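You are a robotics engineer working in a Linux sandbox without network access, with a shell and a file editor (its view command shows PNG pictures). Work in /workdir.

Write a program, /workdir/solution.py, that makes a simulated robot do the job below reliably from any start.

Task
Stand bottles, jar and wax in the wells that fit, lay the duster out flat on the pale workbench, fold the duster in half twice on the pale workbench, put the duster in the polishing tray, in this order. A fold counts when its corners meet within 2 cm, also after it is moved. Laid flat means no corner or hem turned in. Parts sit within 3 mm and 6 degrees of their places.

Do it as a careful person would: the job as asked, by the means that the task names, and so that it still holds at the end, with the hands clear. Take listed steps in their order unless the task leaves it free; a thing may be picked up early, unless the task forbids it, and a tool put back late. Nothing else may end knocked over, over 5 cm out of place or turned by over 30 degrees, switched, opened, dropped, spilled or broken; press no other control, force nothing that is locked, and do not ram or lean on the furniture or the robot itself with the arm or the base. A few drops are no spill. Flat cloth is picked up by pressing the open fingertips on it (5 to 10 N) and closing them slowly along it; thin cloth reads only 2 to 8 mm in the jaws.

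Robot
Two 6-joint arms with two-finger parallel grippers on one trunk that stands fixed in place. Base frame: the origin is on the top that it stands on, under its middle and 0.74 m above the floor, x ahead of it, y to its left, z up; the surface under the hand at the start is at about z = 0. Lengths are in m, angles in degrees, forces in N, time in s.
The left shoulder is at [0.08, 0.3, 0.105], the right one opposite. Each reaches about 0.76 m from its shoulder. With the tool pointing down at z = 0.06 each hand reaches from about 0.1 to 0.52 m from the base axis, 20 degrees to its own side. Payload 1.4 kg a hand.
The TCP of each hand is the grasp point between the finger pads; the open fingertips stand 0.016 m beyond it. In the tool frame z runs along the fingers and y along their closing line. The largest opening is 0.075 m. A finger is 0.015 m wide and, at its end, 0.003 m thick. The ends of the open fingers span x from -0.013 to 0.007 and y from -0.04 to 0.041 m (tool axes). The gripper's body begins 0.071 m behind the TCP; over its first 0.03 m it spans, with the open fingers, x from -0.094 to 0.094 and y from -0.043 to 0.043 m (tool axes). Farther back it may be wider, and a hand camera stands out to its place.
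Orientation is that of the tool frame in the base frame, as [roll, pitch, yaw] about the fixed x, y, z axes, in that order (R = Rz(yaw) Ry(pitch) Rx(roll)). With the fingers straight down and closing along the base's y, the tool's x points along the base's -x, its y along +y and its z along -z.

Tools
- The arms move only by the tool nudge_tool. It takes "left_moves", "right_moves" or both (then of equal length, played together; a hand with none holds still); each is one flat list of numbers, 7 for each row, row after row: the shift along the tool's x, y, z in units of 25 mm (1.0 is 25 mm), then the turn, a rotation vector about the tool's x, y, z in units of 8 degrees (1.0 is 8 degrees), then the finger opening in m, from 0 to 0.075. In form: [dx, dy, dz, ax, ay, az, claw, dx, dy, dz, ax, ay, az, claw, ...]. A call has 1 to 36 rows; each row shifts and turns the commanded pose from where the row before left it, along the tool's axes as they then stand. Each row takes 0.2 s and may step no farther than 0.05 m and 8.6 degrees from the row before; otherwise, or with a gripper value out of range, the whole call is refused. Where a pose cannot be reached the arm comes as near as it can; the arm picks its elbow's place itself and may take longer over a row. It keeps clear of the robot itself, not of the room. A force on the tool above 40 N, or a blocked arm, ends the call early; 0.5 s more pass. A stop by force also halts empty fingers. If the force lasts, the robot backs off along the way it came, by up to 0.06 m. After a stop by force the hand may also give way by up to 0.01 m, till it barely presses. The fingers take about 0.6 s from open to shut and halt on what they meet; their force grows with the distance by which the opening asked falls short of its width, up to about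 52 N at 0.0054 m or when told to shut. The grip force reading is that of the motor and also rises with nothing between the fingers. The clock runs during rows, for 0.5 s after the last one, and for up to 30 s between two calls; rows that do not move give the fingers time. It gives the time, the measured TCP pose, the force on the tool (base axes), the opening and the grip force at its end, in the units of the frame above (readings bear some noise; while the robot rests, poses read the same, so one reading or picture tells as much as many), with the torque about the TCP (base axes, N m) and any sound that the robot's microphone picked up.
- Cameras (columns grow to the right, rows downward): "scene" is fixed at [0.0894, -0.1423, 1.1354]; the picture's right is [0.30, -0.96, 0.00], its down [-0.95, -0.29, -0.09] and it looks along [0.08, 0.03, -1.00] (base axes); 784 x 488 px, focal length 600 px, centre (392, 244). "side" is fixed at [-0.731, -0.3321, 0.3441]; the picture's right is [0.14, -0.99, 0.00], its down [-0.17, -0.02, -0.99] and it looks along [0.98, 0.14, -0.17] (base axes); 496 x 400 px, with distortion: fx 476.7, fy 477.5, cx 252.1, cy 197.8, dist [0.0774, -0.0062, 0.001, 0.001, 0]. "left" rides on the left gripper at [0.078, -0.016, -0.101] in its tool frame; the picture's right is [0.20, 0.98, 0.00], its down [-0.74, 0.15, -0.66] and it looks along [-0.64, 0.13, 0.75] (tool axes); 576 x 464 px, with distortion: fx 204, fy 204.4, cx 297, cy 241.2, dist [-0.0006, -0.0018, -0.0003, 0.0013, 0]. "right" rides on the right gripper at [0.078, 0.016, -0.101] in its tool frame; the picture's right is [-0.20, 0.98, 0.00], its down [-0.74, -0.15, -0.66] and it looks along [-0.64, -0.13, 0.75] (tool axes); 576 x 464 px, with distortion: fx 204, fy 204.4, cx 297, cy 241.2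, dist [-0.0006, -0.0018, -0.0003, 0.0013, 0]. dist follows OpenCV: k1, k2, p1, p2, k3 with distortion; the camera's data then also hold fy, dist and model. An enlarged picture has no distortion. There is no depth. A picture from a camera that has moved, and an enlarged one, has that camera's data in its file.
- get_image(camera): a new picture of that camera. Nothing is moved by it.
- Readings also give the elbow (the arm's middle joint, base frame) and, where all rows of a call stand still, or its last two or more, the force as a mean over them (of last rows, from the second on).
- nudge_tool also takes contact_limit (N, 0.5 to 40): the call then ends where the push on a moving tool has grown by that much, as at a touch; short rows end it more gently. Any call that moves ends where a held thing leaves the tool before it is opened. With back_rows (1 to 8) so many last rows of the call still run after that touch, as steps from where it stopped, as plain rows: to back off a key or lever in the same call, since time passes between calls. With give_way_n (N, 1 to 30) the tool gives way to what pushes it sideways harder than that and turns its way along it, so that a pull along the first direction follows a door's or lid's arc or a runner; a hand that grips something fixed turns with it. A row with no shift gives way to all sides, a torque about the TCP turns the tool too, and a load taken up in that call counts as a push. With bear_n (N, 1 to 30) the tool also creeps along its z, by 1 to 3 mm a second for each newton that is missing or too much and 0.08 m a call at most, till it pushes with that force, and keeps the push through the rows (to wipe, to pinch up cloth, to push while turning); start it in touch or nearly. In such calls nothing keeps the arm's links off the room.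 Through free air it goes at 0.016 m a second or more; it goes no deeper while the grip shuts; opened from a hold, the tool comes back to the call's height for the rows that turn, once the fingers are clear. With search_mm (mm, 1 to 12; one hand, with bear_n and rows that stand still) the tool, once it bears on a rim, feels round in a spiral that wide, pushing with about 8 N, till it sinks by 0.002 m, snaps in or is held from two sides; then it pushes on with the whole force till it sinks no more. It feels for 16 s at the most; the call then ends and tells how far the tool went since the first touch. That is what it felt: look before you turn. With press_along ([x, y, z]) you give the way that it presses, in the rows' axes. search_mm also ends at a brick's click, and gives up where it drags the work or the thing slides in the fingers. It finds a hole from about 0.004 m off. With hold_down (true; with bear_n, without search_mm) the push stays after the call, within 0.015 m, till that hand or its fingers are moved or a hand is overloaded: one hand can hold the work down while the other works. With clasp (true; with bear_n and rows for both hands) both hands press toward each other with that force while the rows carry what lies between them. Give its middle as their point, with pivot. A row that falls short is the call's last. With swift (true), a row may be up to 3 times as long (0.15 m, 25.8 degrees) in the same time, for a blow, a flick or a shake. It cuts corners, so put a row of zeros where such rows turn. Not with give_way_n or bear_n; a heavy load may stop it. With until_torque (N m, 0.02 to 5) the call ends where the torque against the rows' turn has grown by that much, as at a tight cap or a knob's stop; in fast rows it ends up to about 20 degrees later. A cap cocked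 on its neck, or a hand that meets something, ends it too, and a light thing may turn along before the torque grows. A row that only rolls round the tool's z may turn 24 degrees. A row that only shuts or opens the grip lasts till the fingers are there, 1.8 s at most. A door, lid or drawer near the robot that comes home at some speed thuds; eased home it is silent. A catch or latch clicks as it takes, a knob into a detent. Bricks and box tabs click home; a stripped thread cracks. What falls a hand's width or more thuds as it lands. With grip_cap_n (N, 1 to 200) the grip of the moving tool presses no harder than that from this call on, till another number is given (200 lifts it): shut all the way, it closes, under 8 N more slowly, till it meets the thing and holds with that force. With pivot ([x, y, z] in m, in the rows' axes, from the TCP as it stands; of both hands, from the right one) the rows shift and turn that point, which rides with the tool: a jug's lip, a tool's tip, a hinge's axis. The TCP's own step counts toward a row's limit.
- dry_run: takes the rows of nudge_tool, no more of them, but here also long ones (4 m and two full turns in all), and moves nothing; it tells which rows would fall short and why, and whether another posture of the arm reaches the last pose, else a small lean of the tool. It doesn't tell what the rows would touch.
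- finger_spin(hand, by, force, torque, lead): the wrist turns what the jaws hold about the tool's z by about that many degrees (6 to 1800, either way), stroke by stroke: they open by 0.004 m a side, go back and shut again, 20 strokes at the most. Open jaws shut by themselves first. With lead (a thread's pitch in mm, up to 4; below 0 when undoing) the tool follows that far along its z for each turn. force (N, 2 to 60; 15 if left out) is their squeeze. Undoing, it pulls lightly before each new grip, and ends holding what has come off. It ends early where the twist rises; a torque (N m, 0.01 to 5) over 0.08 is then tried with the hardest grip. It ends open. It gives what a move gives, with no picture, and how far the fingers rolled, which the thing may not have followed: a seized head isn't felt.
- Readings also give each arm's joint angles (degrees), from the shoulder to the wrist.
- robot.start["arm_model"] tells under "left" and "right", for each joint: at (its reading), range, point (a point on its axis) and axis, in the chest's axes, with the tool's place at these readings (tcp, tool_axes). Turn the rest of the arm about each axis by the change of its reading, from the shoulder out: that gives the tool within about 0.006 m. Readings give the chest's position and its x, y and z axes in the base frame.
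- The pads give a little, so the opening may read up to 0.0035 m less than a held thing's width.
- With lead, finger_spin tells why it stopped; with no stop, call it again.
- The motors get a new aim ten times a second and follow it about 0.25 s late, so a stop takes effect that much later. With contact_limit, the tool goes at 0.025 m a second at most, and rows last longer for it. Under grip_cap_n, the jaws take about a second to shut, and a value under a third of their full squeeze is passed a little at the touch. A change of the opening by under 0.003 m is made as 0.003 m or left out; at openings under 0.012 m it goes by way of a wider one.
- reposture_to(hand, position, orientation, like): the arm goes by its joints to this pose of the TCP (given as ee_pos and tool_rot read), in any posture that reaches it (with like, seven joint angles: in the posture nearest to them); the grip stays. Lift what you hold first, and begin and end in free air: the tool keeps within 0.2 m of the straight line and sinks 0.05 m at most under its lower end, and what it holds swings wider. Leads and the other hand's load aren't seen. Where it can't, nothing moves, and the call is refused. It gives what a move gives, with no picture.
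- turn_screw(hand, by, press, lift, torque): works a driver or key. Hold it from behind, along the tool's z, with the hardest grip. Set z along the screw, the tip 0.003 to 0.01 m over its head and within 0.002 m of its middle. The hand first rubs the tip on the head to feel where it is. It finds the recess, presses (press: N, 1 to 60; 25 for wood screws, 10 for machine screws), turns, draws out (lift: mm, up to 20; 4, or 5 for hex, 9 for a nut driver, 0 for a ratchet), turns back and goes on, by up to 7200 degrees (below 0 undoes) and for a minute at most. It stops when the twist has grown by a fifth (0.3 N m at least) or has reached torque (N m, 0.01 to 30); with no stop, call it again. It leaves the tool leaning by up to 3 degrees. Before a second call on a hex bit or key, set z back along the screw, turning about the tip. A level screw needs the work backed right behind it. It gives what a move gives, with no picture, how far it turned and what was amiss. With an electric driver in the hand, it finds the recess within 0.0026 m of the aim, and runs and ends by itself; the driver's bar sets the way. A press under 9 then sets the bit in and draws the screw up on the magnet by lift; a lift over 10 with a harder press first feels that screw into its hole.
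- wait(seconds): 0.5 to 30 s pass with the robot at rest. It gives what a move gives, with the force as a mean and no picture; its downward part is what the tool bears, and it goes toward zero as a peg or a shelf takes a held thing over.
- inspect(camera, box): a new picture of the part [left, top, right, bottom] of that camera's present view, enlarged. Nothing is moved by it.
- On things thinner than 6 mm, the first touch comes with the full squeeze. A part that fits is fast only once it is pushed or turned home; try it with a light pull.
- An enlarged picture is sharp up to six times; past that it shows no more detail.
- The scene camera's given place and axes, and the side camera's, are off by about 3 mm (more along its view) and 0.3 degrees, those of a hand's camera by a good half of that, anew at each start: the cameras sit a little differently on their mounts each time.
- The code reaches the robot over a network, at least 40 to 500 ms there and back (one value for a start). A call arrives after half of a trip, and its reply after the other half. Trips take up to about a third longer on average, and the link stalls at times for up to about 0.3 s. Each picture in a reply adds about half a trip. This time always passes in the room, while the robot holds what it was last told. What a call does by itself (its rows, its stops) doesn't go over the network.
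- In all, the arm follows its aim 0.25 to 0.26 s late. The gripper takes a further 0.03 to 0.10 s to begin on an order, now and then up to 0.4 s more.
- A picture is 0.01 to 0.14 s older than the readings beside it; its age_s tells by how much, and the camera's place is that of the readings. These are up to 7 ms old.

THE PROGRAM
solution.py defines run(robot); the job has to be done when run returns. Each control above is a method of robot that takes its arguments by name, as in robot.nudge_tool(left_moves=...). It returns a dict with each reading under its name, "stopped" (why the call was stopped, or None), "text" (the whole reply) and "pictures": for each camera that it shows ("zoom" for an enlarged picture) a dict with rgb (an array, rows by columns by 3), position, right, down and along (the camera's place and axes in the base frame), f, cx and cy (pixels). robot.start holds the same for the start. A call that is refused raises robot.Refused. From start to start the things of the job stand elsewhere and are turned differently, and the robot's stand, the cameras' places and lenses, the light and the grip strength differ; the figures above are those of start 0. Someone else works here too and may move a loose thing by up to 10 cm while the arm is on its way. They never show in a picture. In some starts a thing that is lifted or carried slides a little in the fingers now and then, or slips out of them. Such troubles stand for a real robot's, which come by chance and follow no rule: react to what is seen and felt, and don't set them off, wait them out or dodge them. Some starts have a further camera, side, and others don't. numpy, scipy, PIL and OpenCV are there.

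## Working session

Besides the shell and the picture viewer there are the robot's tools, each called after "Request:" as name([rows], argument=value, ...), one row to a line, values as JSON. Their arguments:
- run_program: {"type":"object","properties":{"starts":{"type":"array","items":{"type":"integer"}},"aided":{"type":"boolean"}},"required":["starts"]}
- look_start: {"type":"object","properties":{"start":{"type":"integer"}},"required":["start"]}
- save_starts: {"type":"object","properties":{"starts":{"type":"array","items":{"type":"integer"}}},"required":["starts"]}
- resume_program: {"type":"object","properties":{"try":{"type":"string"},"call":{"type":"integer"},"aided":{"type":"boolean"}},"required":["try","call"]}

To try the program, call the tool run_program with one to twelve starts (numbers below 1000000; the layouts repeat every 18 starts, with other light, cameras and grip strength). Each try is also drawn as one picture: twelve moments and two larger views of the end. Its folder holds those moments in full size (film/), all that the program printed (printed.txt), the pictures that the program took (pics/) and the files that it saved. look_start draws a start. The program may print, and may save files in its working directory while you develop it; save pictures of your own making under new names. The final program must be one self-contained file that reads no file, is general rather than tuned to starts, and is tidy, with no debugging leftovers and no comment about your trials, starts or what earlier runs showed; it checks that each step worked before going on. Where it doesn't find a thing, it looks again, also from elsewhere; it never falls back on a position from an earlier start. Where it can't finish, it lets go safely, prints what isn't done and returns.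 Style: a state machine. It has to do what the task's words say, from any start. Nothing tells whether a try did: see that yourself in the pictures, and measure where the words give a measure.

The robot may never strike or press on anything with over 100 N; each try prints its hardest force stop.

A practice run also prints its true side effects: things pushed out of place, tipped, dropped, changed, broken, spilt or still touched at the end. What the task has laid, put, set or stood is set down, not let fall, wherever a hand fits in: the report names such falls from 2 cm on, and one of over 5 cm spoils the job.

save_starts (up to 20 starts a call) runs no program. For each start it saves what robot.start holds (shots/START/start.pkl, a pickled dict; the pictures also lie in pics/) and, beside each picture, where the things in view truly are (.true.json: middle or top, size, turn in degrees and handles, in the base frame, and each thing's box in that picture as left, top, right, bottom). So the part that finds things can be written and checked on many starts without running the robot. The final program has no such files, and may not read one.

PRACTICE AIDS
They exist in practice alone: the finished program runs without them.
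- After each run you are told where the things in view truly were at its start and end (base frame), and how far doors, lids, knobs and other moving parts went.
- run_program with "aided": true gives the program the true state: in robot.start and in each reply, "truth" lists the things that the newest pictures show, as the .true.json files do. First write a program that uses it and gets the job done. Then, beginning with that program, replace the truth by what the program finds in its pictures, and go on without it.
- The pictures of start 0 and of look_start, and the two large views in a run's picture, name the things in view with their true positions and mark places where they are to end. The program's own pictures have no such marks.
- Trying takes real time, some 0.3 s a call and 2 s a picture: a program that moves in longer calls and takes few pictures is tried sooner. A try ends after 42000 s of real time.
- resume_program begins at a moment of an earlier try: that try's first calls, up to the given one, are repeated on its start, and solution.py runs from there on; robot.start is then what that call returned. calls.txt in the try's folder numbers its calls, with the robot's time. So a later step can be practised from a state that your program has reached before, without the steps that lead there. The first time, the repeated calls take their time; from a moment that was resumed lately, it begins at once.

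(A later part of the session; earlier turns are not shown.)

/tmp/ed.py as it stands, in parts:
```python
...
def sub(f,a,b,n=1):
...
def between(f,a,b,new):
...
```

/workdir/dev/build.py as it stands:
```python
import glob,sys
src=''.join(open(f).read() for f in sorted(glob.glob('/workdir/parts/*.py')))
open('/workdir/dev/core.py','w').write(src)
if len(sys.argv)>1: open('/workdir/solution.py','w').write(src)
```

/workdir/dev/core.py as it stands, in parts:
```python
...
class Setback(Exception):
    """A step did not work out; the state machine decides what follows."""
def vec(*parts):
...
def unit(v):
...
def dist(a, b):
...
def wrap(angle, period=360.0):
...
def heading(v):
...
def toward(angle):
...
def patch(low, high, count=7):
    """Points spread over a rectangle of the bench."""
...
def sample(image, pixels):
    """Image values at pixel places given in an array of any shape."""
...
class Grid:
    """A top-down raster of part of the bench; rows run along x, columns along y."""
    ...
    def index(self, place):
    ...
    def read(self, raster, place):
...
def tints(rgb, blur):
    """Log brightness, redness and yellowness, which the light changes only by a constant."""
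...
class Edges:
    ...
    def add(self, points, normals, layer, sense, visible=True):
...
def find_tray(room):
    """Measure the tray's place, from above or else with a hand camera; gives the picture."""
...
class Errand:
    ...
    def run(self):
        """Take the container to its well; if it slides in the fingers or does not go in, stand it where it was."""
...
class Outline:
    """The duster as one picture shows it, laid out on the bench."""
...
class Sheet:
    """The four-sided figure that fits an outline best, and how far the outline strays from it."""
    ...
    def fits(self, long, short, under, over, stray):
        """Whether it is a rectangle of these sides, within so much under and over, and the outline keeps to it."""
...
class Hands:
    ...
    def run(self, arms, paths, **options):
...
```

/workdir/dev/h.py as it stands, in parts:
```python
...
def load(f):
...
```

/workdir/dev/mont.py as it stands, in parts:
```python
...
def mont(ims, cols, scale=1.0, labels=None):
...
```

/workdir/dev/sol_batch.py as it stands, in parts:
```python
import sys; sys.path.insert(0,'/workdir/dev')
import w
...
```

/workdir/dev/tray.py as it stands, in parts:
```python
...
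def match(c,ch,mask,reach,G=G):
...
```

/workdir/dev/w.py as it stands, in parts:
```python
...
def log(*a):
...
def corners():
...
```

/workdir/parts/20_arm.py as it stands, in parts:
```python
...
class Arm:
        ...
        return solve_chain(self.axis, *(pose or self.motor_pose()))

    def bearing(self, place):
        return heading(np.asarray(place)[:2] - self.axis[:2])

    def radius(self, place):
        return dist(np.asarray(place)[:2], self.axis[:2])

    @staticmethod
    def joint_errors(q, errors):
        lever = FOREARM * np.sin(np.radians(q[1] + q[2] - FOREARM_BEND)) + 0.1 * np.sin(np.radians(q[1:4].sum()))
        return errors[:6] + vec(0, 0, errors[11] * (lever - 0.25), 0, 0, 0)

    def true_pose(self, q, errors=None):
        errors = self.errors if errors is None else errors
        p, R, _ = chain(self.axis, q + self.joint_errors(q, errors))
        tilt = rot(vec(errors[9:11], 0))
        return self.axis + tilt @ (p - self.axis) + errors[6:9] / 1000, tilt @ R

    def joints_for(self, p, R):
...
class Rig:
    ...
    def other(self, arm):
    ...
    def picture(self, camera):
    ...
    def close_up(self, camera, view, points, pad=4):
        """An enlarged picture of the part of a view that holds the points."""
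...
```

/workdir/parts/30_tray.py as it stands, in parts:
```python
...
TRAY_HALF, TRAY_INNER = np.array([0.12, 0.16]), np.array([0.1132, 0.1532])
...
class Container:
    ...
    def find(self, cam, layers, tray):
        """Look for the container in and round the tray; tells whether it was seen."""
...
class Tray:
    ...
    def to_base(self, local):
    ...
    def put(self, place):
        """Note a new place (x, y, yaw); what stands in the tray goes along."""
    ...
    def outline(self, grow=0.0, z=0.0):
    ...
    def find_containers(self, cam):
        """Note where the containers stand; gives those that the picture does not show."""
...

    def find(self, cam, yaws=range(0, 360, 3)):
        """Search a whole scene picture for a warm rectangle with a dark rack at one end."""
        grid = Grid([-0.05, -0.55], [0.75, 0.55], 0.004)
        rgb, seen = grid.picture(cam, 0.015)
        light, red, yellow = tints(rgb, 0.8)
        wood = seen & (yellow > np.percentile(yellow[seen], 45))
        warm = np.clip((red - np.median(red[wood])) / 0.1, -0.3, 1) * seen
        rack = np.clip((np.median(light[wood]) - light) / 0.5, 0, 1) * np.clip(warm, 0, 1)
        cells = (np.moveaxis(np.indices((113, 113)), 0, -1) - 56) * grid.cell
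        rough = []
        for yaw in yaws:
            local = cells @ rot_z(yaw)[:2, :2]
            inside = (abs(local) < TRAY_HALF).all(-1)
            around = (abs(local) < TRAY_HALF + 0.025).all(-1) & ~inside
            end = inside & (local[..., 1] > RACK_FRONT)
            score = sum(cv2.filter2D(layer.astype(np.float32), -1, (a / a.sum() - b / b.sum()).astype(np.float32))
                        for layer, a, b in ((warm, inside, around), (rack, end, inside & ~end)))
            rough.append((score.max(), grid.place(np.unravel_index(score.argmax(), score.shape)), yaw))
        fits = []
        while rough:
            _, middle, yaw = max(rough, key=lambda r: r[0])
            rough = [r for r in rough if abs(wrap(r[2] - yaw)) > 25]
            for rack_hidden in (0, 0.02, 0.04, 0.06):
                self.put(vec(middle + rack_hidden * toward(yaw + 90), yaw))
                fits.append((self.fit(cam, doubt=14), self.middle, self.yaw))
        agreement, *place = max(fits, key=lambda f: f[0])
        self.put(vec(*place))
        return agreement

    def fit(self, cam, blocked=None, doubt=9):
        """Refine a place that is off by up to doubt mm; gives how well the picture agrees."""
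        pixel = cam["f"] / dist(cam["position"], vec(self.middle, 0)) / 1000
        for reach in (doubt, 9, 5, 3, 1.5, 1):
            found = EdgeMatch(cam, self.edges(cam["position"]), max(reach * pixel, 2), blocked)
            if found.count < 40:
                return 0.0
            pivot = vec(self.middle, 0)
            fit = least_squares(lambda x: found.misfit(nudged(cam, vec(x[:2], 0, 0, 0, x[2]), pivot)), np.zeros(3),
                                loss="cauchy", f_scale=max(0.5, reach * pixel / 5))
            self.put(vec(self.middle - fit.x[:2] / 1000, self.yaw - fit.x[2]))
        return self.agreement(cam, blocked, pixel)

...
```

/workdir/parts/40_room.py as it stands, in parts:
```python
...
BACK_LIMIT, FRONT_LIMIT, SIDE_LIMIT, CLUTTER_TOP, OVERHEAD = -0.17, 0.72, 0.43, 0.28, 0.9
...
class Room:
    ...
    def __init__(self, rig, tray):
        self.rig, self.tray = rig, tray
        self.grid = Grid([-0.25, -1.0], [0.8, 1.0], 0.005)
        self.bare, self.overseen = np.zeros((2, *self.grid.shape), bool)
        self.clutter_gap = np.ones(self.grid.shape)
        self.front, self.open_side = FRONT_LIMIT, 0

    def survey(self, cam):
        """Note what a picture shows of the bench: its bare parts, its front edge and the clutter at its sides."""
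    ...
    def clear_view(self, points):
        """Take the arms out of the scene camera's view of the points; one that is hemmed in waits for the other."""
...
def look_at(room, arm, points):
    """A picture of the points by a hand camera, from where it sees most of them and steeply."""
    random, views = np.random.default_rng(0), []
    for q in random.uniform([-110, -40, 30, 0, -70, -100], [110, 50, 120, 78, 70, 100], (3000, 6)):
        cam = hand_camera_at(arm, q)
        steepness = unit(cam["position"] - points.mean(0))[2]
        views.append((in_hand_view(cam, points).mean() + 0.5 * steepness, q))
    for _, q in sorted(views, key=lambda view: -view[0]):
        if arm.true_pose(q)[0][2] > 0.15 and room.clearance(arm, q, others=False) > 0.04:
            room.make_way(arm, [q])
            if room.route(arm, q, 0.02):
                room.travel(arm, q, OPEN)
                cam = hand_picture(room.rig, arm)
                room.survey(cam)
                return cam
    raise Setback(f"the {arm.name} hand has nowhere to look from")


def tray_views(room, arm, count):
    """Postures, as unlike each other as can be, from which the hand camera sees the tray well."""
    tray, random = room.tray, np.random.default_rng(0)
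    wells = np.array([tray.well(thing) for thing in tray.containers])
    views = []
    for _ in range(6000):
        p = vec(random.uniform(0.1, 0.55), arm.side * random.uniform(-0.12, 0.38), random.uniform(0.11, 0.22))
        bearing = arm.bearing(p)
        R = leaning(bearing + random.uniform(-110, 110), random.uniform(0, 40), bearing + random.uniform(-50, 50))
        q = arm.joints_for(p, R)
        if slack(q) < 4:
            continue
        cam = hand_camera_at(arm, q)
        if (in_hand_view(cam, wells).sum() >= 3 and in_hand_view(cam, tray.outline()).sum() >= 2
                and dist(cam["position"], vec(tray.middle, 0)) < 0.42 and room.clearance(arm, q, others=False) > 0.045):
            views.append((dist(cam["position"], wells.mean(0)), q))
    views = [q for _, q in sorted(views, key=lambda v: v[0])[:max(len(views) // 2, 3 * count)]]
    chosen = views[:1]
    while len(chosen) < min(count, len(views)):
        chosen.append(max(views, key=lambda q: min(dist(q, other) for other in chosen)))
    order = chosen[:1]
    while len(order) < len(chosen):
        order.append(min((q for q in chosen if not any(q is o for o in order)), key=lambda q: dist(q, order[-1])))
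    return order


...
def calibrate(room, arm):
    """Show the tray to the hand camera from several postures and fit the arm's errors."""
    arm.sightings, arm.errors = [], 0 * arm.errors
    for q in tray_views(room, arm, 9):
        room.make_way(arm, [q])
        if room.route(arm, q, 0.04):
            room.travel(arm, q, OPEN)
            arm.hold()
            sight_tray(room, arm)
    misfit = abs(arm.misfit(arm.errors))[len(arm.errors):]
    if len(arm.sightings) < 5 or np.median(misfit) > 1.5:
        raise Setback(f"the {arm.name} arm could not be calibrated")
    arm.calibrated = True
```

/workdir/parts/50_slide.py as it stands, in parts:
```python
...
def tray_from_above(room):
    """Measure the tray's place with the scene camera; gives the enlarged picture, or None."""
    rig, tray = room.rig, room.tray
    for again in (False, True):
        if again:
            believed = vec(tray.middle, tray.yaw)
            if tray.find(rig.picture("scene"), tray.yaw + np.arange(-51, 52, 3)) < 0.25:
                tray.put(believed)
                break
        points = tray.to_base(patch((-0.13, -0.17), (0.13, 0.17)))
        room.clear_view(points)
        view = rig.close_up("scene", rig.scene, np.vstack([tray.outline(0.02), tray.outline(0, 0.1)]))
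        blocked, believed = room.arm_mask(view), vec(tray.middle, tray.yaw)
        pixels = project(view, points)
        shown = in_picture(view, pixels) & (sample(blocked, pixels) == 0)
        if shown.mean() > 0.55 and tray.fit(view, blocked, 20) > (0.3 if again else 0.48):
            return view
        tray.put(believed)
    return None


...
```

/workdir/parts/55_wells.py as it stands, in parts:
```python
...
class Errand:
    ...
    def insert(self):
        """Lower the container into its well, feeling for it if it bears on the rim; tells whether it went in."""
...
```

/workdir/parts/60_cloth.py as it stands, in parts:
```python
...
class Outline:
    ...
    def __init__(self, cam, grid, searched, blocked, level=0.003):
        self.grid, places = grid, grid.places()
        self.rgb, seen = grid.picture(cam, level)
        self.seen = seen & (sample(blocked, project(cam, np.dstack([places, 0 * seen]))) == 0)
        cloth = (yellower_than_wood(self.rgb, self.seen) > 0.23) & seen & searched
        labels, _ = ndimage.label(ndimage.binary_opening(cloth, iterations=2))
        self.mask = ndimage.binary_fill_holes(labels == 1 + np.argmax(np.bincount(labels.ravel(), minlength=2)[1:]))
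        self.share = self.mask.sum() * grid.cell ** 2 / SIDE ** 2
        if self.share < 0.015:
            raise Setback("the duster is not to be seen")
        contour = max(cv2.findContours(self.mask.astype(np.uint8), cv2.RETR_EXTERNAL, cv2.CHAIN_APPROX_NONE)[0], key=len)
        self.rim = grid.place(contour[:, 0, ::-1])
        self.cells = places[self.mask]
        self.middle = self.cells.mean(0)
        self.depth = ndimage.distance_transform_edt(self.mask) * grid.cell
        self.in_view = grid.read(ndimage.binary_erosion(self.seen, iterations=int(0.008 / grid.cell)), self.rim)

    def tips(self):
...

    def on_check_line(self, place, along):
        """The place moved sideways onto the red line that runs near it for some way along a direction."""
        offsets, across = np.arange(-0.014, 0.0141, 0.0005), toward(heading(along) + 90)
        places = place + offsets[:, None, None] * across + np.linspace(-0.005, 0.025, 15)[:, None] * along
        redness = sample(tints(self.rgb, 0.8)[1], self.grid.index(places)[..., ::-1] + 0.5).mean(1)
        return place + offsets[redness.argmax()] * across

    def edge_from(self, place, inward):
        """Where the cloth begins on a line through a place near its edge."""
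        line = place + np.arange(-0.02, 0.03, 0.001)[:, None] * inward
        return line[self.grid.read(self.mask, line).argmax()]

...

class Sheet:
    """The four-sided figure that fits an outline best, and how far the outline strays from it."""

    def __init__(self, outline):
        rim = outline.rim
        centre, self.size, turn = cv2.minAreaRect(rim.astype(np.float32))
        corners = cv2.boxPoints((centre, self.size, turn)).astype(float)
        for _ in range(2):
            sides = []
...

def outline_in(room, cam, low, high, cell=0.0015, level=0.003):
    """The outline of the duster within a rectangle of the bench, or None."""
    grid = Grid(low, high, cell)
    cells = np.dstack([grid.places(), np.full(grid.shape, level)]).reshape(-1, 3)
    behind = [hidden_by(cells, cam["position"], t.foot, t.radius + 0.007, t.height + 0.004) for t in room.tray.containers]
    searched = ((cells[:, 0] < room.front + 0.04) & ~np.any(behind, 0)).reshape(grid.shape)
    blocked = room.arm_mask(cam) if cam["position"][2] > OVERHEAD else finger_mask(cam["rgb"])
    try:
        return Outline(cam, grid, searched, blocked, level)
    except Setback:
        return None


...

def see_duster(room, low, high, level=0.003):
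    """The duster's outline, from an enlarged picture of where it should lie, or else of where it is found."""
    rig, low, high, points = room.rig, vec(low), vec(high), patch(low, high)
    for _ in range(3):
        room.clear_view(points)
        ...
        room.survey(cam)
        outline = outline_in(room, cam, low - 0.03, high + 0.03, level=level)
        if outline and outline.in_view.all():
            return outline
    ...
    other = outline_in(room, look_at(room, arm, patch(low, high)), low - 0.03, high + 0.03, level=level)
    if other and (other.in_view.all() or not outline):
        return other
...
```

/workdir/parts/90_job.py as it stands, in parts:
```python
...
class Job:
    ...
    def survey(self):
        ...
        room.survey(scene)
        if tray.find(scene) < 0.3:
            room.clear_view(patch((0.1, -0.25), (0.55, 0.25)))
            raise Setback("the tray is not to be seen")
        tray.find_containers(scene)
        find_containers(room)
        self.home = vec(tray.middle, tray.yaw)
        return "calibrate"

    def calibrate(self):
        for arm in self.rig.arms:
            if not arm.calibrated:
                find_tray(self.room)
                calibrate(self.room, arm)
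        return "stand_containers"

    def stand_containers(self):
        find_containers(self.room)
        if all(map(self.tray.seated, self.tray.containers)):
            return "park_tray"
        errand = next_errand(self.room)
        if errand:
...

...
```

View /workdir/view/m.png

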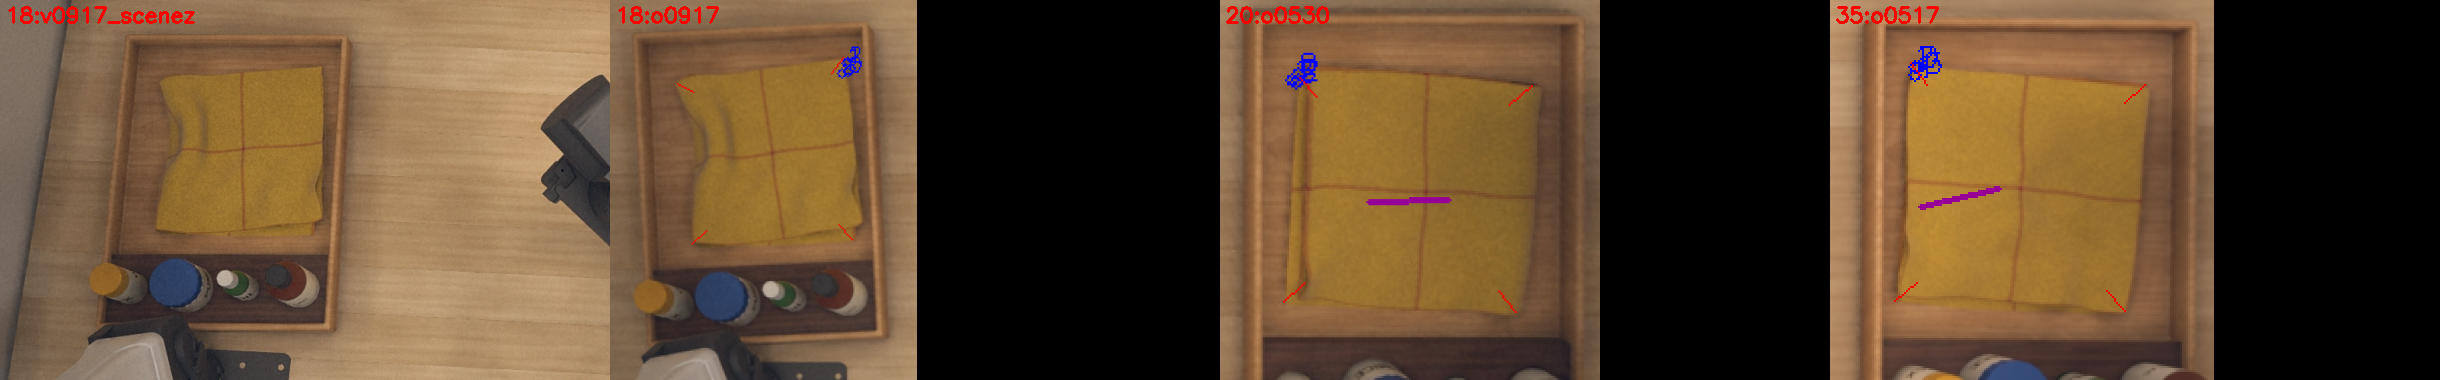

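```bash
cd /workdir; cat dev/cz.py; cat dev/smoke.py | head -60
```

```text
"""zoomed corners: run s:n:k ..."""
from h import *
import core
from core import *
from mont import mont
run=sys.argv[1]; ims=[];labs=[]
for a in sys.argv[3:]:
    s,n,ks=a.split(':'); c=load(f'/workdir/runs/{run}_start{s}/v{int(n):04d}_scenez.png')
    tr=json.load(open(f'/workdir/runs/{run}_start{s}/v{int(n):04d}_scenez.json'))['truth']; C=np.array([t for t in tr if t.get('name')=='duster' or t.get('thing')=='duster'][0]['own_corners']) if isinstance(tr,list) else np.array(tr['duster']['own_corners'])
    for k in ks:
        q=C[int(k)]; m=q[:2]+0.012*unit(C.mean(0)[:2]-q[:2]); g=Grid(m-0.04,m+0.04,0.0005); im=np.ascontiguousarray(g.picture(c,0.002)[0][::-1,::-1,::-1])
        im=np.clip((im.astype(float)-40)*1.35,0,255).astype(np.uint8); ims.append(im); labs.append(f'{s}:{n}c{k}z{int(1000*q[2])}')
cv2.imwrite('/workdir/view/m.png',mont(ims,int(sys.argv[2]),1,labs))
from w import *
from t12 import setup
from scipy.spatial.transform import Rotation as Ro
class Fake:
    Refused=RuntimeError
    def __init__(s,st):
        s.start=st; s.rep=dict(st); s.pic=st['pictures']['scene']; s.thick=0.0019; s.rows=0
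        s.pose={n:(np.array(st[n+'_ee_pos']),Ro.from_euler('xyz',st[n+'_tool_rot'],degrees=True).as_matrix()) for n in('left','right')}
    def nudge_tool(s,**k):
        s.rep=dict(s.rep,stopped=None,text='',truth=None)
        for n in('left','right'):
            p,R=s.pose[n]
            for r in np.reshape(k.get(n+'_moves',[]),(-1,7)):
                lim=3 if k.get('swift') else 1; s.rows+=1
                assert np.linalg.norm(r[:3])*.025<=.05*lim and np.linalg.norm(r[3:6])*8<=8.6*lim and 0<=r[6]<=.075,r
                p=p+R@r[:3]*.025; R=R@rot(r[3:6]*8); s.rep[n+'_width']=max(r[6],s.thick)
            s.pose[n]=p,R; s.rep[n+'_ee_pos']=p; s.rep[n+'_tool_rot']=Ro.from_matrix(R).as_euler('xyz',degrees=True)
        return s.rep
    def wait(s,**k): return s.rep
    def get_image(s,camera,**k): return {'pictures':{camera:s.start['pictures'].get(camera,s.pic) if camera!='scene' else s.pic},'truth':s.pic.get('truth')}
    def inspect(s,**k): return {'pictures':{'zoom':s.pic},'truth':s.pic.get('truth')}
def make(s,parked=True):
    os.makedirs('/tmp/off',exist_ok=True); os.chdir('/tmp/off')
    rig,tray,room,T=setup(s); fake=Fake(rig.robot.start); G.rec=QuietRec(fake,save=False); job=Job(G.rec); job.tray.put(vec(tray.middle,tray.yaw))
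    job.tray.find_containers(rig.scene); job.room.survey(rig.scene); job.room.open_side=room.open_side
    for a in job.rig.arms: a.calibrated=True
    P=job.room.grid.places(); job.room.bare|=(abs(P[...,1])<0.55)&(P[...,0]<job.room.front); job.room.survey(rig.scene)
    if parked:
        for t in job.tray.containers: t.foot=job.tray.well(t)
        job.tray.put(vec(0.28,-0.295*room.open_side,tray.yaw+wrap(90-tray.yaw,180))); job.spreader=Spreader(job.hands)
    return job,fake
if __name__=='__main__':
    install()
    if 'e' in sys.argv[1]:
        job,fake=make(9,False); Container.fit_top=lambda t,c,l,top:(top[:2],1)
        for k in range(4):
            e=next_errand(job.room); fake.thick=2*e.thing.radius; e.run(); e.thing.foot=job.tray.well(e.thing)
    if 'f' in sys.argv[1]:
      for s in range(36):
        job,fake=make(s); t0=time.time(); room=job.room
        try:
            o=search_duster(room); o=outline_in(room,fake.pic,o.rim.min(0)-.05,o.rim.max(0)+.05,level=0.015); job.spreader.toss(o)
            pts=patch((0.1,min(-0.17*room.open_side,0.3*room.open_side)),(0.55,max(-0.17*room.open_side,0.3*room.open_side))); room.clear_view(pts)
            cover=in_picture(fake.pic,project(fake.pic,patch((0.11,-0.17),(0.5,0.22),15))).mean()
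            print(s,'ok %.1fs'%(time.time()-t0),[room.hidden(a,a.motor_joints(),pts).mean().round(2) for a in job.rig.arms],cover)
        except Setback as e: print(s,e)
    if 's' in sys.argv[1]:
        for f in [f for r in('029','037','038','039','040','041') for f in sorted(glob.glob(f'/workdir/runs/{r}_start9/v*scenez.png'))][::2]:
            job,fake=make(9); fake.pic=load(f); t0=time.time(); G.rec.note(fake.pic)
            for a in job.rig.arms: job.room.stand_aside(a,lambda q:-abs(q[0]))
            try: o=outline_in(job.room,fake.pic,(0.05,-0.2),(0.56,0.4)); job.spreader.step(o); print(f[14:],'%.2f'%o.share,'%.1fs'%(time.time()-t0))
            except Setback as e: print(f[14:],e)
```

```bash
cd /workdir; cat > dev/ds.py <<'E'
"""offline outlines of a run's looks, with the true corners"""
from h import *
import core,re
from core import *
def looks(run,starts=None,lo=0,hi=2):
    for d in sorted(glob.glob(f'/workdir/runs/{run}_start*')):
        s=int(d.split('start')[1]); state=''
        if starts and s not in starts: continue
        for l in open(d+'/log.txt'):
            m=re.match(r'\d+ == (\w+)',l)
            if m: state=m[1]
            m=re.match(r'(\d+) see (\S+) (\S+) top (\S+) share (\S+)',l)
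            f=m and f'{d}/v{int(m[1]):04d}_scenez.png'
            if m and lo<float(m[5])<hi and os.path.exists(f):
                cam=load(f); C=np.array(eval(m[2]))/1000; g=Grid((0.07,-0.45),(0.6,0.47),0.0015)
                try: o=Outline(cam,g,np.ones(g.shape,bool),np.zeros(cam['rgb'].shape[:2],np.uint8),0.01 if state=='return_tray' else 0.003)
                except Setback: continue
                yield f'{run}_{s}:{m[1]}',state,o,C
E
cat > dev/t43.py <<'E'
from ds import *
def local(o,sh):
    out=[]
    for k,c in enumerate(sh.corners):
        L=[]
        for j in(k-1,(k+1)%4):
            a=unit(sh.corners[j]-c); n=toward(heading(a)+90); run,off=(o.rim-c)@a,(o.rim-c)@n
            m=(run>0.03)&(run<0.08)&(abs(off)<0.025)
            if m.sum()<10: L=None; break
            b1,b0=np.polyfit(run[m],off[m],1); L.append((c+b0*n,unit(a+b1*n)))
        if L is None: out.append((99,c,0)); continue
        t=np.linalg.solve(np.c_[L[0][1],-L[1][1]],L[1][0]-L[0][0]); p=L[0][0]+t[0]*L[0][1]
        out.append((np.linalg.norm(o.rim-p,axis=1).min()*1000,p,abs(wrap(heading(L[0][1])-heading(L[1][1])))))
    return out
rows=[];seen=set()
for run in('143','120'):
  for name,state,o,C in looks(run,lo=.93):
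    key=np.round(C*250).tobytes()
    if key in seen: continue
    seen.add(key); sh=Sheet(o); lc=local(o,sh); off=np.median([sh.corners[np.linalg.norm(sh.corners-c[:2],axis=1).argmin()]-c[:2] for c in C],0)
    for k,c in enumerate(sh.corners):
        j=np.linalg.norm(C[:,:2]-c,axis=1).argmin(); tg=(lc[k][1]-C[j,:2]-off)@unit(c-sh.middle)
        rows.append((name,j,1000*tg,1000*C[j,2],1000*sh.corner_gaps[k],lc[k][0],lc[k][2],1000*sh.side_gap))
pickle.dump(rows,open('/tmp/rows.pkl','wb'))
A=np.array([r[2:] for r in rows]); print(len(A))
for lo,hi in((-20,5),(5,10),(10,15),(15,20),(20,25),(25,36),(36,99)):
    m=(A[:,0]>=lo)&(A[:,0]<hi)
    if m.any(): print(lo,hi,m.sum(),'global',np.percentile(A[m,2],[0,10,50,90,100]).round(),'local',np.percentile(A[m,3],[0,10,50,90,100]).round(),'angle',np.percentile(A[m,4],[0,10,50,90,100]).round())
for r in rows:
    if (r[2]>13 and r[5]<11) or (r[2]<10 and r[5]>8): print(r[0],r[1],np.round(r[2:]))
E
timeout 550 dev/py dev/t43.py
```

```text
332
-20 5 268 global [ 0.  1.  4.  9. 20.] local [ 0.  1.  3.  6. 10.] angle [ 81.  87.  91.  97. 114.]
5 10 31 global [ 0.  2.  5. 15. 19.] local [ 0.  2.  5.  9. 12.] angle [ 82.  84.  90. 101. 110.]
10 15 7 global [ 6.  7. 12. 20. 32.] local [ 6.  6. 13. 14. 15.] angle [ 83.  85.  88. 107. 125.]
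15 20 13 global [ 9. 12. 16. 17. 18.] local [10. 10. 14. 16. 16.] angle [84. 92. 94. 97. 99.]
20 25 9 global [13. 13. 14. 18. 18.] local [12. 13. 14. 15. 15.] angle [89. 89. 91. 93. 97.]
25 36 3 global [12. 14. 20. 24. 25.] local [ 9. 10. 14. 14. 14.] angle [ 90.  91.  98. 101. 101.]
36 99 1 global [25. 25. 25. 25. 25.] local [18. 18. 18. 18. 18.] angle [99. 99. 99. 99. 99.]
143_23:715 3 [16.  1. 14. 10. 99.  5.]
143_25:624 2 [ 6. 16. 14.  8. 93.  3.]
143_28:329 3 [-3.  4. 13.  8. 97.  3.]
143_28:718 3 [ 9.  1. 12. 11. 95.  3.]
143_48:485 1 [ 7.  1. 14.  9. 98.  3.]
143_48:512 1 [ 8.  1. 15. 12. 99.  3.]
143_48:574 1 [  0.   1.  20.   9. 104.   2.]
143_48:574 3 [ 7.  1.  4.  9. 85.  2.]
143_48:586 1 [ 1.  1. 18. 10. 99.  2.]
143_48:586 3 [ 7.  1.  4.  9. 85.  2.]
143_48:838 1 [34.  4. 20.  9. 98. 10.]
120_25:404 3 [10.  6.  7.  8. 84.  5.]
120_32:341 3 [16. 20. 16. 10. 98.  4.]
```

```bash
cd /workdir; cp -r parts parts_old19; cat > /tmp/e1.py <<'E'
import sys; sys.path.insert(0,'/workdir/dev')
from ed import *
# tray search
sub('30_tray.py','''            _, middle, yaw = max(rough, key=lambda r: r[0])
''','''            likeness, middle, yaw = max(rough, key=lambda r: r[0])
''')
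sub('30_tray.py','''                fits.append((self.fit(cam, doubt=14), self.middle, self.yaw))
        agreement, *place = max(fits, key=lambda f: f[0])
''','''                fits.append((likeness, self.fit(cam, doubt=14), self.middle, self.yaw))
        _, agreement, *place = max(fits, key=lambda f: f[0] * f[1])
''')
sub('40_room.py','''        self.front, self.open_side = FRONT_LIMIT, 0
''','''        self.front, self.open_side = FRONT_LIMIT, 0
        self.random = np.random.default_rng(0)
''')
sub('40_room.py','''    tray, random = room.tray, np.random.default_rng(0)
''','''    tray, random = room.tray, room.random
''')
sub('40_room.py','''    random, views = np.random.default_rng(0), []
    for q in random.uniform(''','''    views = []
    for q in room.random.uniform(''')
sub('40_room.py','''    """Show the tray to the hand camera from several postures and fit the arm's errors."""''','''    """Show the tray to the hand camera from several postures and fit the arm's errors; tells whether they fit."""''')
sub('40_room.py','''    if len(arm.sightings) < 5 or np.median(misfit) > 1.5:
        raise Setback(f"the {arm.name} arm could not be calibrated")
    arm.calibrated = True
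''','''    arm.calibrated = len(arm.sightings) >= 5 and np.median(misfit) < 1.5
    if not arm.calibrated:
        arm.errors = 0 * arm.errors
    return arm.calibrated
''')
between('90_job.py','''        if tray.find(scene) < 0.3:''','''    def stand_containers''','''        tray.find(scene)
        room.clear_view(tray.to_base(patch(-TRAY_HALF, TRAY_HALF)))
        closer = rig.close_up("scene", scene, patch(tray.middle - 0.24, tray.middle + 0.24))
        if tray.find(closer) < 0.35:
            room.clear_view(patch((0.1, -0.25), (0.55, 0.25)))
            raise Setback("the tray is not to be seen")
        tray.find_containers(closer)
        find_containers(room)
        self.home = vec(tray.middle, tray.yaw)
        return "calibrate"

    def calibrate(self):
        for arm in self.rig.arms:
            if not arm.calibrated:
                find_tray(self.room)
                if not calibrate(self.room, arm):
                    return "survey"
        return "stand_containers"

''')
E
cat dev/ed.py; python3 /tmp/e1.py; sed -n 12,45p parts/90_job.py; sed -n 30,176p parts/55_wells.py
```

```text
import re
def sub(f,a,b,n=1):
    p='/workdir/parts/'+f; t=open(p).read(); assert t.count(a)>=1,(f,a); assert n==0 or t.count(a)==n,(f,a,t.count(a)); open(p,'w').write(t.replace(a,b))
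def between(f,a,b,new):
    p='/workdir/parts/'+f; t=open(p).read(); i=t.index(a); j=t.index(b,i+1) if b else len(t); open(p,'w').write(t[:i]+new+t[j:])
    def look(self, aside=0.0):
        ys = sorted((y + aside) * self.room.open_side for y in (-0.17, 0.37))
        return see_duster(self.room, (0.1, ys[0]), (min(self.room.front, 0.56), ys[1]))

    def survey(self):
        rig, room, tray = self.rig, self.room, self.tray
        scene = rig.picture("scene")
        room.survey(scene)
        tray.find(scene)
        room.clear_view(tray.to_base(patch(-TRAY_HALF, TRAY_HALF)))
        closer = rig.close_up("scene", scene, patch(tray.middle - 0.24, tray.middle + 0.24))
        if tray.find(closer) < 0.35:
            room.clear_view(patch((0.1, -0.25), (0.55, 0.25)))
            raise Setback("the tray is not to be seen")
        tray.find_containers(closer)
        find_containers(room)
        self.home = vec(tray.middle, tray.yaw)
        return "calibrate"

    def calibrate(self):
        for arm in self.rig.arms:
            if not arm.calibrated:
                find_tray(self.room)
                if not calibrate(self.room, arm):
                    return "survey"
        return "stand_containers"

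    def stand_containers(self):
        find_containers(self.room)
        if all(map(self.tray.seated, self.tray.containers)):
            return "park_tray"
        errand = next_errand(self.room)
        if errand:
            errand.run()

    def pose(self, foot, yaw):
        return foot + self.thing.grip_height * UP, attitude(yaw, self.lean)

    def ease(self, foot, yaw, width):
        """How freely the arm stands in a pose, from 1 down; it cannot below 0."""
        q = self.arm.joints_for(*self.pose(foot, yaw))
        if slack(q) < 3:
            return -1.0
        gap = self.room.clearance(self.arm, q, width, touching=True, spare=self.thing, others=False)
        return min((slack(q) - 3) / 10, (gap - 0.002) / 0.015, 1.0)

    def yaws_at(self, foot, width):
        """The yaws with which the hand can go down round the container at a place, each with its ease."""
        bearing = self.arm.bearing(foot)
        eases = [(min(self.ease(foot + k * self.clear, yaw, width) for k in (0, 0.5, 1)), yaw)
                 for yaw in bearing + np.arange(-105, 106, 7.5)]
        return sorted(((ease - abs(yaw - bearing) / 500, yaw) for ease, yaw in eases if ease > 0), reverse=True)

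    def course(self):
        """Foot places and yaws, a short way apart, from stop to stop."""
        feet = [a + (b - a) * t for a, b in zip(self.stops, self.stops[1:])
                for t in np.linspace(0, 1, 2 + int(dist(a, b) / 0.015))[1:]]
        return list(zip(feet, np.linspace(*self.yaws, len(feet))))

    def free(self):
        """Whether hand and container pass all else on their course."""
        tray, thing = self.room.tray, self.thing
        others = [t for t in tray.containers if t is not thing]
        course = self.course()
        return (all(foot[2] > t.foot[2] + t.height + 0.01 or dist(foot[:2], t.foot[:2]) > t.radius + thing.radius + 0.012
                    for foot, _ in course for t in others)
                and all(self.ease(foot, yaw, 2 * thing.radius) > 0 for foot, yaw in course))

    def plan(self, height):
        """Choose stops and yaws for carrying at a height; gives the ease of the way, or None."""
        tray, thing = self.room.tray, self.thing
        start, goal = thing.foot, tray.well(thing)
        takes, puts = self.yaws_at(start, self.wide), self.yaws_at(goal, self.loose)
        pairs = sorted(itertools.product(takes[:8], puts[:8]), key=lambda p: abs(p[0][1] - p[1][1]) / 300 - p[0][0] - p[1][0])
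        detours = [[]] + [[place] for place in tray.to_base(patch((-0.08, -0.05), (0.08, 0.05), 3))]
        for (take, put), detour in itertools.product(pairs[:12:3], detours):
            self.stops, self.yaws = [vec(place[:2], FLOOR + height) for place in (start, *detour, goal)], (take[1], put[1])
            if self.free():
                return min(take[0], put[0])
        return None

    def take(self):
        arm, thing = self.arm, self.thing
        p, R = self.pose(thing.foot, self.yaws[0])
        self.room.make_way(arm, [arm.joints_for(*self.pose(foot + z, yaw)) for foot, yaw in self.course() for z in (0, self.clear)])
        self.room.travel(arm, arm.joints_for(p + self.clear, R), self.wide)
        arm.settle(p + self.clear, R)
        cam = hand_picture(self.room.rig, arm)
        place, shown = thing.fit_top(cam, np.dstack(tints(cam["rgb"], 0.6)), thing.foot + thing.height * UP)
        if (shown < 0.35 or dist(place, thing.foot[:2]) > 0.006) and dist(thing.foot, thing.doubted) > 0.003:
            thing.doubted = thing.foot
            raise Setback(f"the {thing.name} is not where it was")
        if arm.follow([(p, R)], step=0.015, contact_limit=10):
            raise Setback(f"the fingers met something at the {thing.name}")
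        arm.settle(p, R)
        arm.hold(0.0, 3, grip_cap_n=GRIP_FORCE)
        self.check_grip()

    def check_grip(self):
        self.arm.holding = abs(self.arm.reading("width") + 0.0015 - 2 * self.thing.radius) < 0.005
        if not self.arm.holding:
            raise Setback(f"the {self.thing.name} is not in the fingers")

    def flank(self):
        """How the colour changes up the held container's side, by the millimetre, where no neighbour hides it."""
        thing, cam, grip = self.thing, hand_picture(self.room.rig, self.arm), self.arm.pose()[0]
        heights = np.arange(-0.025, thing.height - 0.008, 0.001) - thing.grip_height
        points = grip + heights[:, None] * UP + thing.radius * unit((cam["position"] - grip) * [1, 1, 0])
        pixels = project(cam, points)[:, None] + np.outer(np.arange(-4, 5, 2), [1, 0])
        colours = sample(np.dstack(tints(cam["rgb"], 0.8)), pixels).mean(1)
        hidden = [hidden_by(points, cam["position"], t.foot, t.radius + 0.004, t.height + 0.004) & (points[:, 2] < t.height + 0.01)
                  for t in self.room.tray.containers if t is not thing]
        return np.clip(np.gradient(colours, axis=0), -0.1, 0.1) * ~np.any(hidden, 0)[:, None]

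    def slid(self, taken):
        """Whether the container has slid down in the fingers since its flank looked as taken."""
        now = self.flank()
        likeness = [unit(taken[28:]).ravel() @ unit(now[28 - k:len(now) - k]).ravel() for k in range(26)]
        return np.argmax(likeness) > 3 and max(likeness) > 0.4

    def carry(self, course):
        """Lift the container to the first place of a course and take it along."""
        for part in (course[:1], course[1:]):
            stopped = self.arm.follow([self.pose(*stop) for stop in part], step=0.02)
            self.check_grip()
            if stopped:
                raise Setback(f"the {self.thing.name} met something")
            self.arm.settle(*self.pose(*part[-1]))

    def insert(self):
        """Lower the container into its well, feeling for it if it bears on the rim; tells whether it went in."""
        arm, well = self.arm, self.room.tray.well(self.thing)
        p, R = self.pose(well, self.yaws[1])
        down = (R.T @ -UP).tolist()
        if not arm.follow([(p + 0.021 * UP, R)], step=0.01, contact_limit=12):
            arm.settle(p + 0.021 * UP, R)
            arm.follow([(p + 0.003 * UP, R)], step=0.005, contact_limit=8)
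        for options in ({}, {"search_mm": 5}, {"search_mm": 8}):
            arm.hold(rows=5, bear_n=5, press_along=down, **options)
            if arm.pose()[0][2] < p[2] + 0.008:
                return dist(arm.pose()[0][:2], p[:2]) < 0.011
        return False

    def let_go(self):
        self.arm.hold(self.loose, 2, grip_cap_n=200)
        self.arm.holding = False
        self.room.rig.rise([self.arm], self.clear[2])

    def run(self):
        """Take the container to its well; if it slides in the fingers or does not go in, stand it where it was."""
        arm, thing = self.arm, self.thing
        course = [(self.stops[0], self.yaws[0])] + self.course()
        try:
            self.take()
            taken = self.flank()
            self.carry(course)
            slid = self.slid(taken)
            if slid or not self.insert():
                self.carry(course[::-1])
                raise Setback(f"the {thing.name} " + ("slid in the fingers" if slid else "did not go into its well"))
        finally:
            if arm.holding and arm.pose()[0][2] > FLOOR + thing.grip_height + 0.005:
                arm.shift((thing.grip_height - arm.pose()[0][2]) * UP, step=0.005, contact_limit=8)
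            self.let_go()


def next_errand(room):
    """The errand for a container that is not yet in its well: low and upright if any can be, None if there is none."""
    waiting = [thing for thing in room.tray.containers if not room.tray.seated(thing)]
    for height, thing in itertools.product((LOW_CARRY, HIGH_CARRY), waiting):
        options = []
        for lean, arm in itertools.product((0, 12, -12, 24, 36), room.rig.arms):
            errand = Errand(room, arm, thing, lean)
            ease = errand.plan(height)
            if ease is not None:
                options.append((ease - abs(lean) / 60, errand))
                if ease > 0.6:
                    break
        if options:
            return max(options, key=lambda option: option[0])[1]
    return None
```

```bash
cd /workdir; cat > /tmp/e2.py <<'E'
import sys; sys.path.insert(0,'/workdir/dev')
from ed import *
sub('30_tray.py','''    def find(self, cam, yaws=range(0, 360, 3)):
        """Search a whole scene picture for a warm rectangle with a dark rack at one end."""
''','''    @staticmethod
    def search(cam, yaws):
        """Where a whole scene picture shows a warm rectangle with a dark rack at one end: likeness, middle and yaw, best first."""
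''')
between('30_tray.py','''        fits = []
        while rough:''','''    def fit(self''','''        distinct = []
        for guess in sorted(rough, key=lambda guess: -guess[0]):
            if all(abs(wrap(guess[2] - other[2])) > 25 for other in distinct):
                distinct.append(guess)
        return distinct

    def find(self, cam, guesses):
        """Take the guess at which a picture shows the tray's edges best; gives how well the picture agrees."""
        fits = []
        for (likeness, middle, yaw), rack_hidden in itertools.product(guesses, (0, 0.02, 0.04, 0.06)):
            self.put(vec(middle + rack_hidden * toward(yaw + 90), yaw))
            fits.append((likeness, self.fit(cam, doubt=14), self.middle, self.yaw))
        _, agreement, *place = max(fits, key=lambda fit: fit[0] * fit[1])
        self.put(vec(*place))
        return agreement

''')
sub('50_slide.py','''            believed = vec(tray.middle, tray.yaw)
            if tray.find(rig.picture("scene"), tray.yaw + np.arange(-51, 52, 3)) < 0.25:
''','''            believed, scene = vec(tray.middle, tray.yaw), rig.picture("scene")
            if tray.find(scene, tray.search(scene, tray.yaw + np.arange(-51, 52, 3))) < 0.25:
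''')
between('90_job.py','''        tray.find(scene)
''','''        find_containers(room)
        self.home''','''        guesses = tray.search(scene, range(0, 360, 3))
        closer = rig.close_up("scene", scene, patch(guesses[0][1] - 0.22, guesses[0][1] + 0.22))
        if tray.find(closer, guesses) < 0.3:
            room.clear_view(patch((0.1, -0.25), (0.55, 0.25)))
            raise Setback("the tray is not to be seen")
        tray.find_containers(scene)
''')

# outlines seen in part, local corners, the packet's cross
between('60_cloth.py','class Sheet:','def outline_in','''def crossing(*lines):
    """Where two lines cross, each fitted to some points of a rim."""
    sides = []
    for points in lines:
        dx, dy, x, y = cv2.fitLine((1000 * points).astype(np.float32), cv2.DIST_L1, 0, 0.01, 0.01).ravel()
        sides.append(vec(-dy, dx, (dy * x - dx * y) / 1000))
    x, y, scale = np.cross(*sides)
    return vec(x, y) / (scale or 1e-9)


class Sheet:
    """The four-sided figure that fits an outline best, and how far the outline strays from it."""

    def __init__(self, outline):
        self.rim = rim = outline.rim[outline.in_view] if outline.in_view.any() else outline.rim
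        box = cv2.minAreaRect(rim.astype(np.float32))
        self.size, corners = np.array(box[1]), cv2.boxPoints(box).astype(float)
        for _ in range(2):
            sides = [self.beside(a, b, 0.08 * dist(a, b), 0.92 * dist(a, b)) for a, b in zip(corners, np.roll(corners, -1, 0))]
            corners = np.array([crossing(sides[k - 1], sides[k]) for k in range(4)])
        self.corners, following = corners, np.roll(corners, -1, 0)
        self.lengths = np.linalg.norm(following - corners, axis=1)
        self.midpoints, self.middle = (corners + following) / 2, corners.mean(0)
        border = corners + (following - corners) * np.linspace(0, 1, 100)[:, None, None]
        gaps = np.linalg.norm(border[:, :, None] - rim, axis=3)
        missing = gaps.min(2) * outline.grid.read(outline.clear, border)
        self.stray, self.side_gap = max(gaps.min((0, 1)).max(), missing.max()), missing[17:83].max()
        self.shown = outline.in_view.mean()

    def beside(self, a, b, first, last):
        """The rim's points beside a part of the line from a to b."""
        run, off = (self.rim - a) @ unit(b - a), (self.rim - a) @ toward(heading(b - a) + 90)
        near = self.rim[(run > first) & (run < last) & (abs(off) < 0.04)]
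        return near if len(near) > 10 else np.array([a, b])

    def points(self):
        """For each corner, the point in which its two flanks would meet, and by how much the cloth falls short of that."""
        points = [crossing(*(self.beside(self.corners[k], self.corners[k - j], 0.032, 0.085) for j in (1, 3))) for k in range(4)]
        return [(point, np.linalg.norm(self.rim - point, axis=1).min()) for point in points]

    def ends(self, way):
        """The midpoints of the two opposite sides that lie hindmost and foremost in a direction."""
        k = np.argmin(self.midpoints @ way)
        return self.midpoints[k], self.midpoints[k - 2]

    def fits(self, long, short, under, over, stray):
        """Whether it is a rectangle of these sides, within so much under and over, and the outline keeps to it."""
        excess = np.sort(self.lengths) - [short, short, long, long]
        return bool(excess.min() > -under and excess.max() < over and self.stray < stray)


''')
sub('60_cloth.py','''        self.in_view = grid.read(ndimage.binary_erosion(self.seen, iterations=int(0.008 / grid.cell)), self.rim)
''','''        self.clear = ndimage.binary_erosion(self.seen, iterations=int(0.008 / grid.cell))
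        self.in_view = grid.read(self.clear, self.rim)
''')
sub('60_cloth.py','''def see_duster(room, low, high, level=0.003):
    """The duster's outline, from an enlarged picture of where it should lie, or else of where it is found."""
''','''def see_duster(room, low, high, level=0.003, enough=1.0):
    """The duster's outline, or enough of it, from an enlarged picture of where it should lie, or else of where it is found."""
''')
sub('60_cloth.py','if outline and outline.in_view.all():','if outline and outline.in_view.mean() >= enough:')
sub('60_cloth.py','if other and (other.in_view.all() or not outline):','if other and (other.in_view.mean() >= enough or not outline):')
E
python3 /tmp/e2.py; python3 dev/build.py; grep -rn "\.find(\|corner_gaps\|\.whole" dev/w.py dev/t12.py dev/smoke.py dev/reach.py parts/*.py | cut -c1-170
```

```text
dev/w.py:43:    try: s=Sheet(o); fit=f'{mm(s.lengths)} stray {1000*s.stray:.0f} {mm(s.corner_gaps)} whole {int(s.whole)}'
dev/t12.py:8:    else: tray.find(rig.scene); pickle.dump(vec(tray.middle,tray.yaw),open(f,'wb'))
parts/30_tray.py:149:        return [thing for thing in self.containers if not thing.find(cam, layers, self)]
parts/50_slide.py:13:            if tray.find(scene, tray.search(scene, tray.yaw + np.arange(-51, 52, 3))) < 0.25:
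parts/80_spread.py:86:        if outline.share < 0.92 or sheet.side_gap > 0.015 or sheet.corner_gaps.max() > 0.032:
parts/80_spread.py:88:        for corner, gap in zip(sheet.corners, sheet.corner_gaps):
parts/90_job.py:22:        if tray.find(closer, guesses) < 0.3:
```

```bash
cd /workdir; cat > /tmp/e3.py <<'E'
import sys; sys.path.insert(0,'/workdir/dev')
from ed import *
between('60_cloth.py','    def on_check_line','    def edge_from','''    def redness(self, places):
        return sample(tints(self.rgb, 0.8)[1], self.grid.index(places)[..., ::-1] + 0.5)

    def on_check_line(self, place, along):
        """The place moved sideways onto the red line that runs near it for some way along a direction."""
        offsets, across = np.arange(-0.014, 0.0141, 0.0005), toward(heading(along) + 90)
        places = place + offsets[:, None, None] * across + np.linspace(-0.005, 0.025, 15)[:, None] * along
        return place + offsets[self.redness(places).mean(1).argmax()] * across

    def line_shown(self, a, b):
        """The share of the way from a to b that one unbroken red line follows closely."""
        offsets = np.outer(np.arange(-0.018, 0.0181, 0.001), toward(heading(b - a) + 90))
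        redness = self.redness(a + np.linspace(0.12, 0.88, 48)[:, None, None] * (b - a) + offsets)
        ridge = redness - ndimage.median_filter(redness, (1, 15))
        best = np.zeros(len(offsets))
        for row in np.clip(ridge / np.percentile(ridge.max(1), 70) * 5 - 1.5, 0, 1):
            best = ndimage.maximum_filter1d(best, 3) + row
        return best.max() / len(ridge)

''')
E
python3 /tmp/e3.py; python3 dev/build.py; sed -i "s/{mm(s.corner_gaps)} whole {int(s.whole)}/{mm([g for _,g in s.points()])} whole {int(s.shown==1)}/" dev/w.py; sed -i 's/else: tray.find(rig.scene);/else: tray.find(rig.scene,tray.search(rig.scene,range(0,360,3)));/' dev/t12.py
cat > dev/t44.py <<'E'
from ds import *
from mont import mont
ims=[];labs=[];seen=set()
for run in sorted({os.path.basename(d)[:3] for d in glob.glob('/workdir/runs/*/log.txt')}):
  for name,state,o,C in looks(run,lo=.21,hi=.29):
    sh=Sheet(o); key=np.round(C*200).tobytes()
    if key in seen or sh.size.max()>.205 or sh.size.min()<.155: continue
    seen.add(key); g=max(dist(a,b) for a in C for b in C)*1000
    L=[o.line_shown(sh.midpoints[k],sh.midpoints[k+2]) for k in(0,1)]
    print(name,state[:6],'gap %.0f'%g,np.round(sh.lengths*1000),np.round(sh.size*1000),'stray %.0f'%(sh.stray*1000),'share %.3f'%o.share,np.round(L,2))
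    i=o.grid.index(sh.middle).astype(int); ims.append(np.ascontiguousarray(o.rgb[max(i[0]-80,0):i[0]+80,max(i[1]-80,0):i[1]+80][::-1,::-1,::-1])); labs.append(name[:3]+name[-4:]+' %.0f'%g)
cv2.imwrite('/workdir/view/m.png',mont(ims,11,1,labs))
E
timeout 550 dev/py dev/t44.py
```

```text
Traceback (most recent call last):
  File "/workdir/dev/t44.py", line 12, in <module>
    cv2.imwrite('/workdir/view/m.png',mont(ims,11,1,labs))
                                      ~~~~^^^^^^^^^^^^^^^
  File "/workdir/dev/mont.py", line 3, in mont
    h=max(i.shape[0] for i in ims); w=max(i.shape[1] for i in ims)
ValueError: max() iterable argument is empty
```

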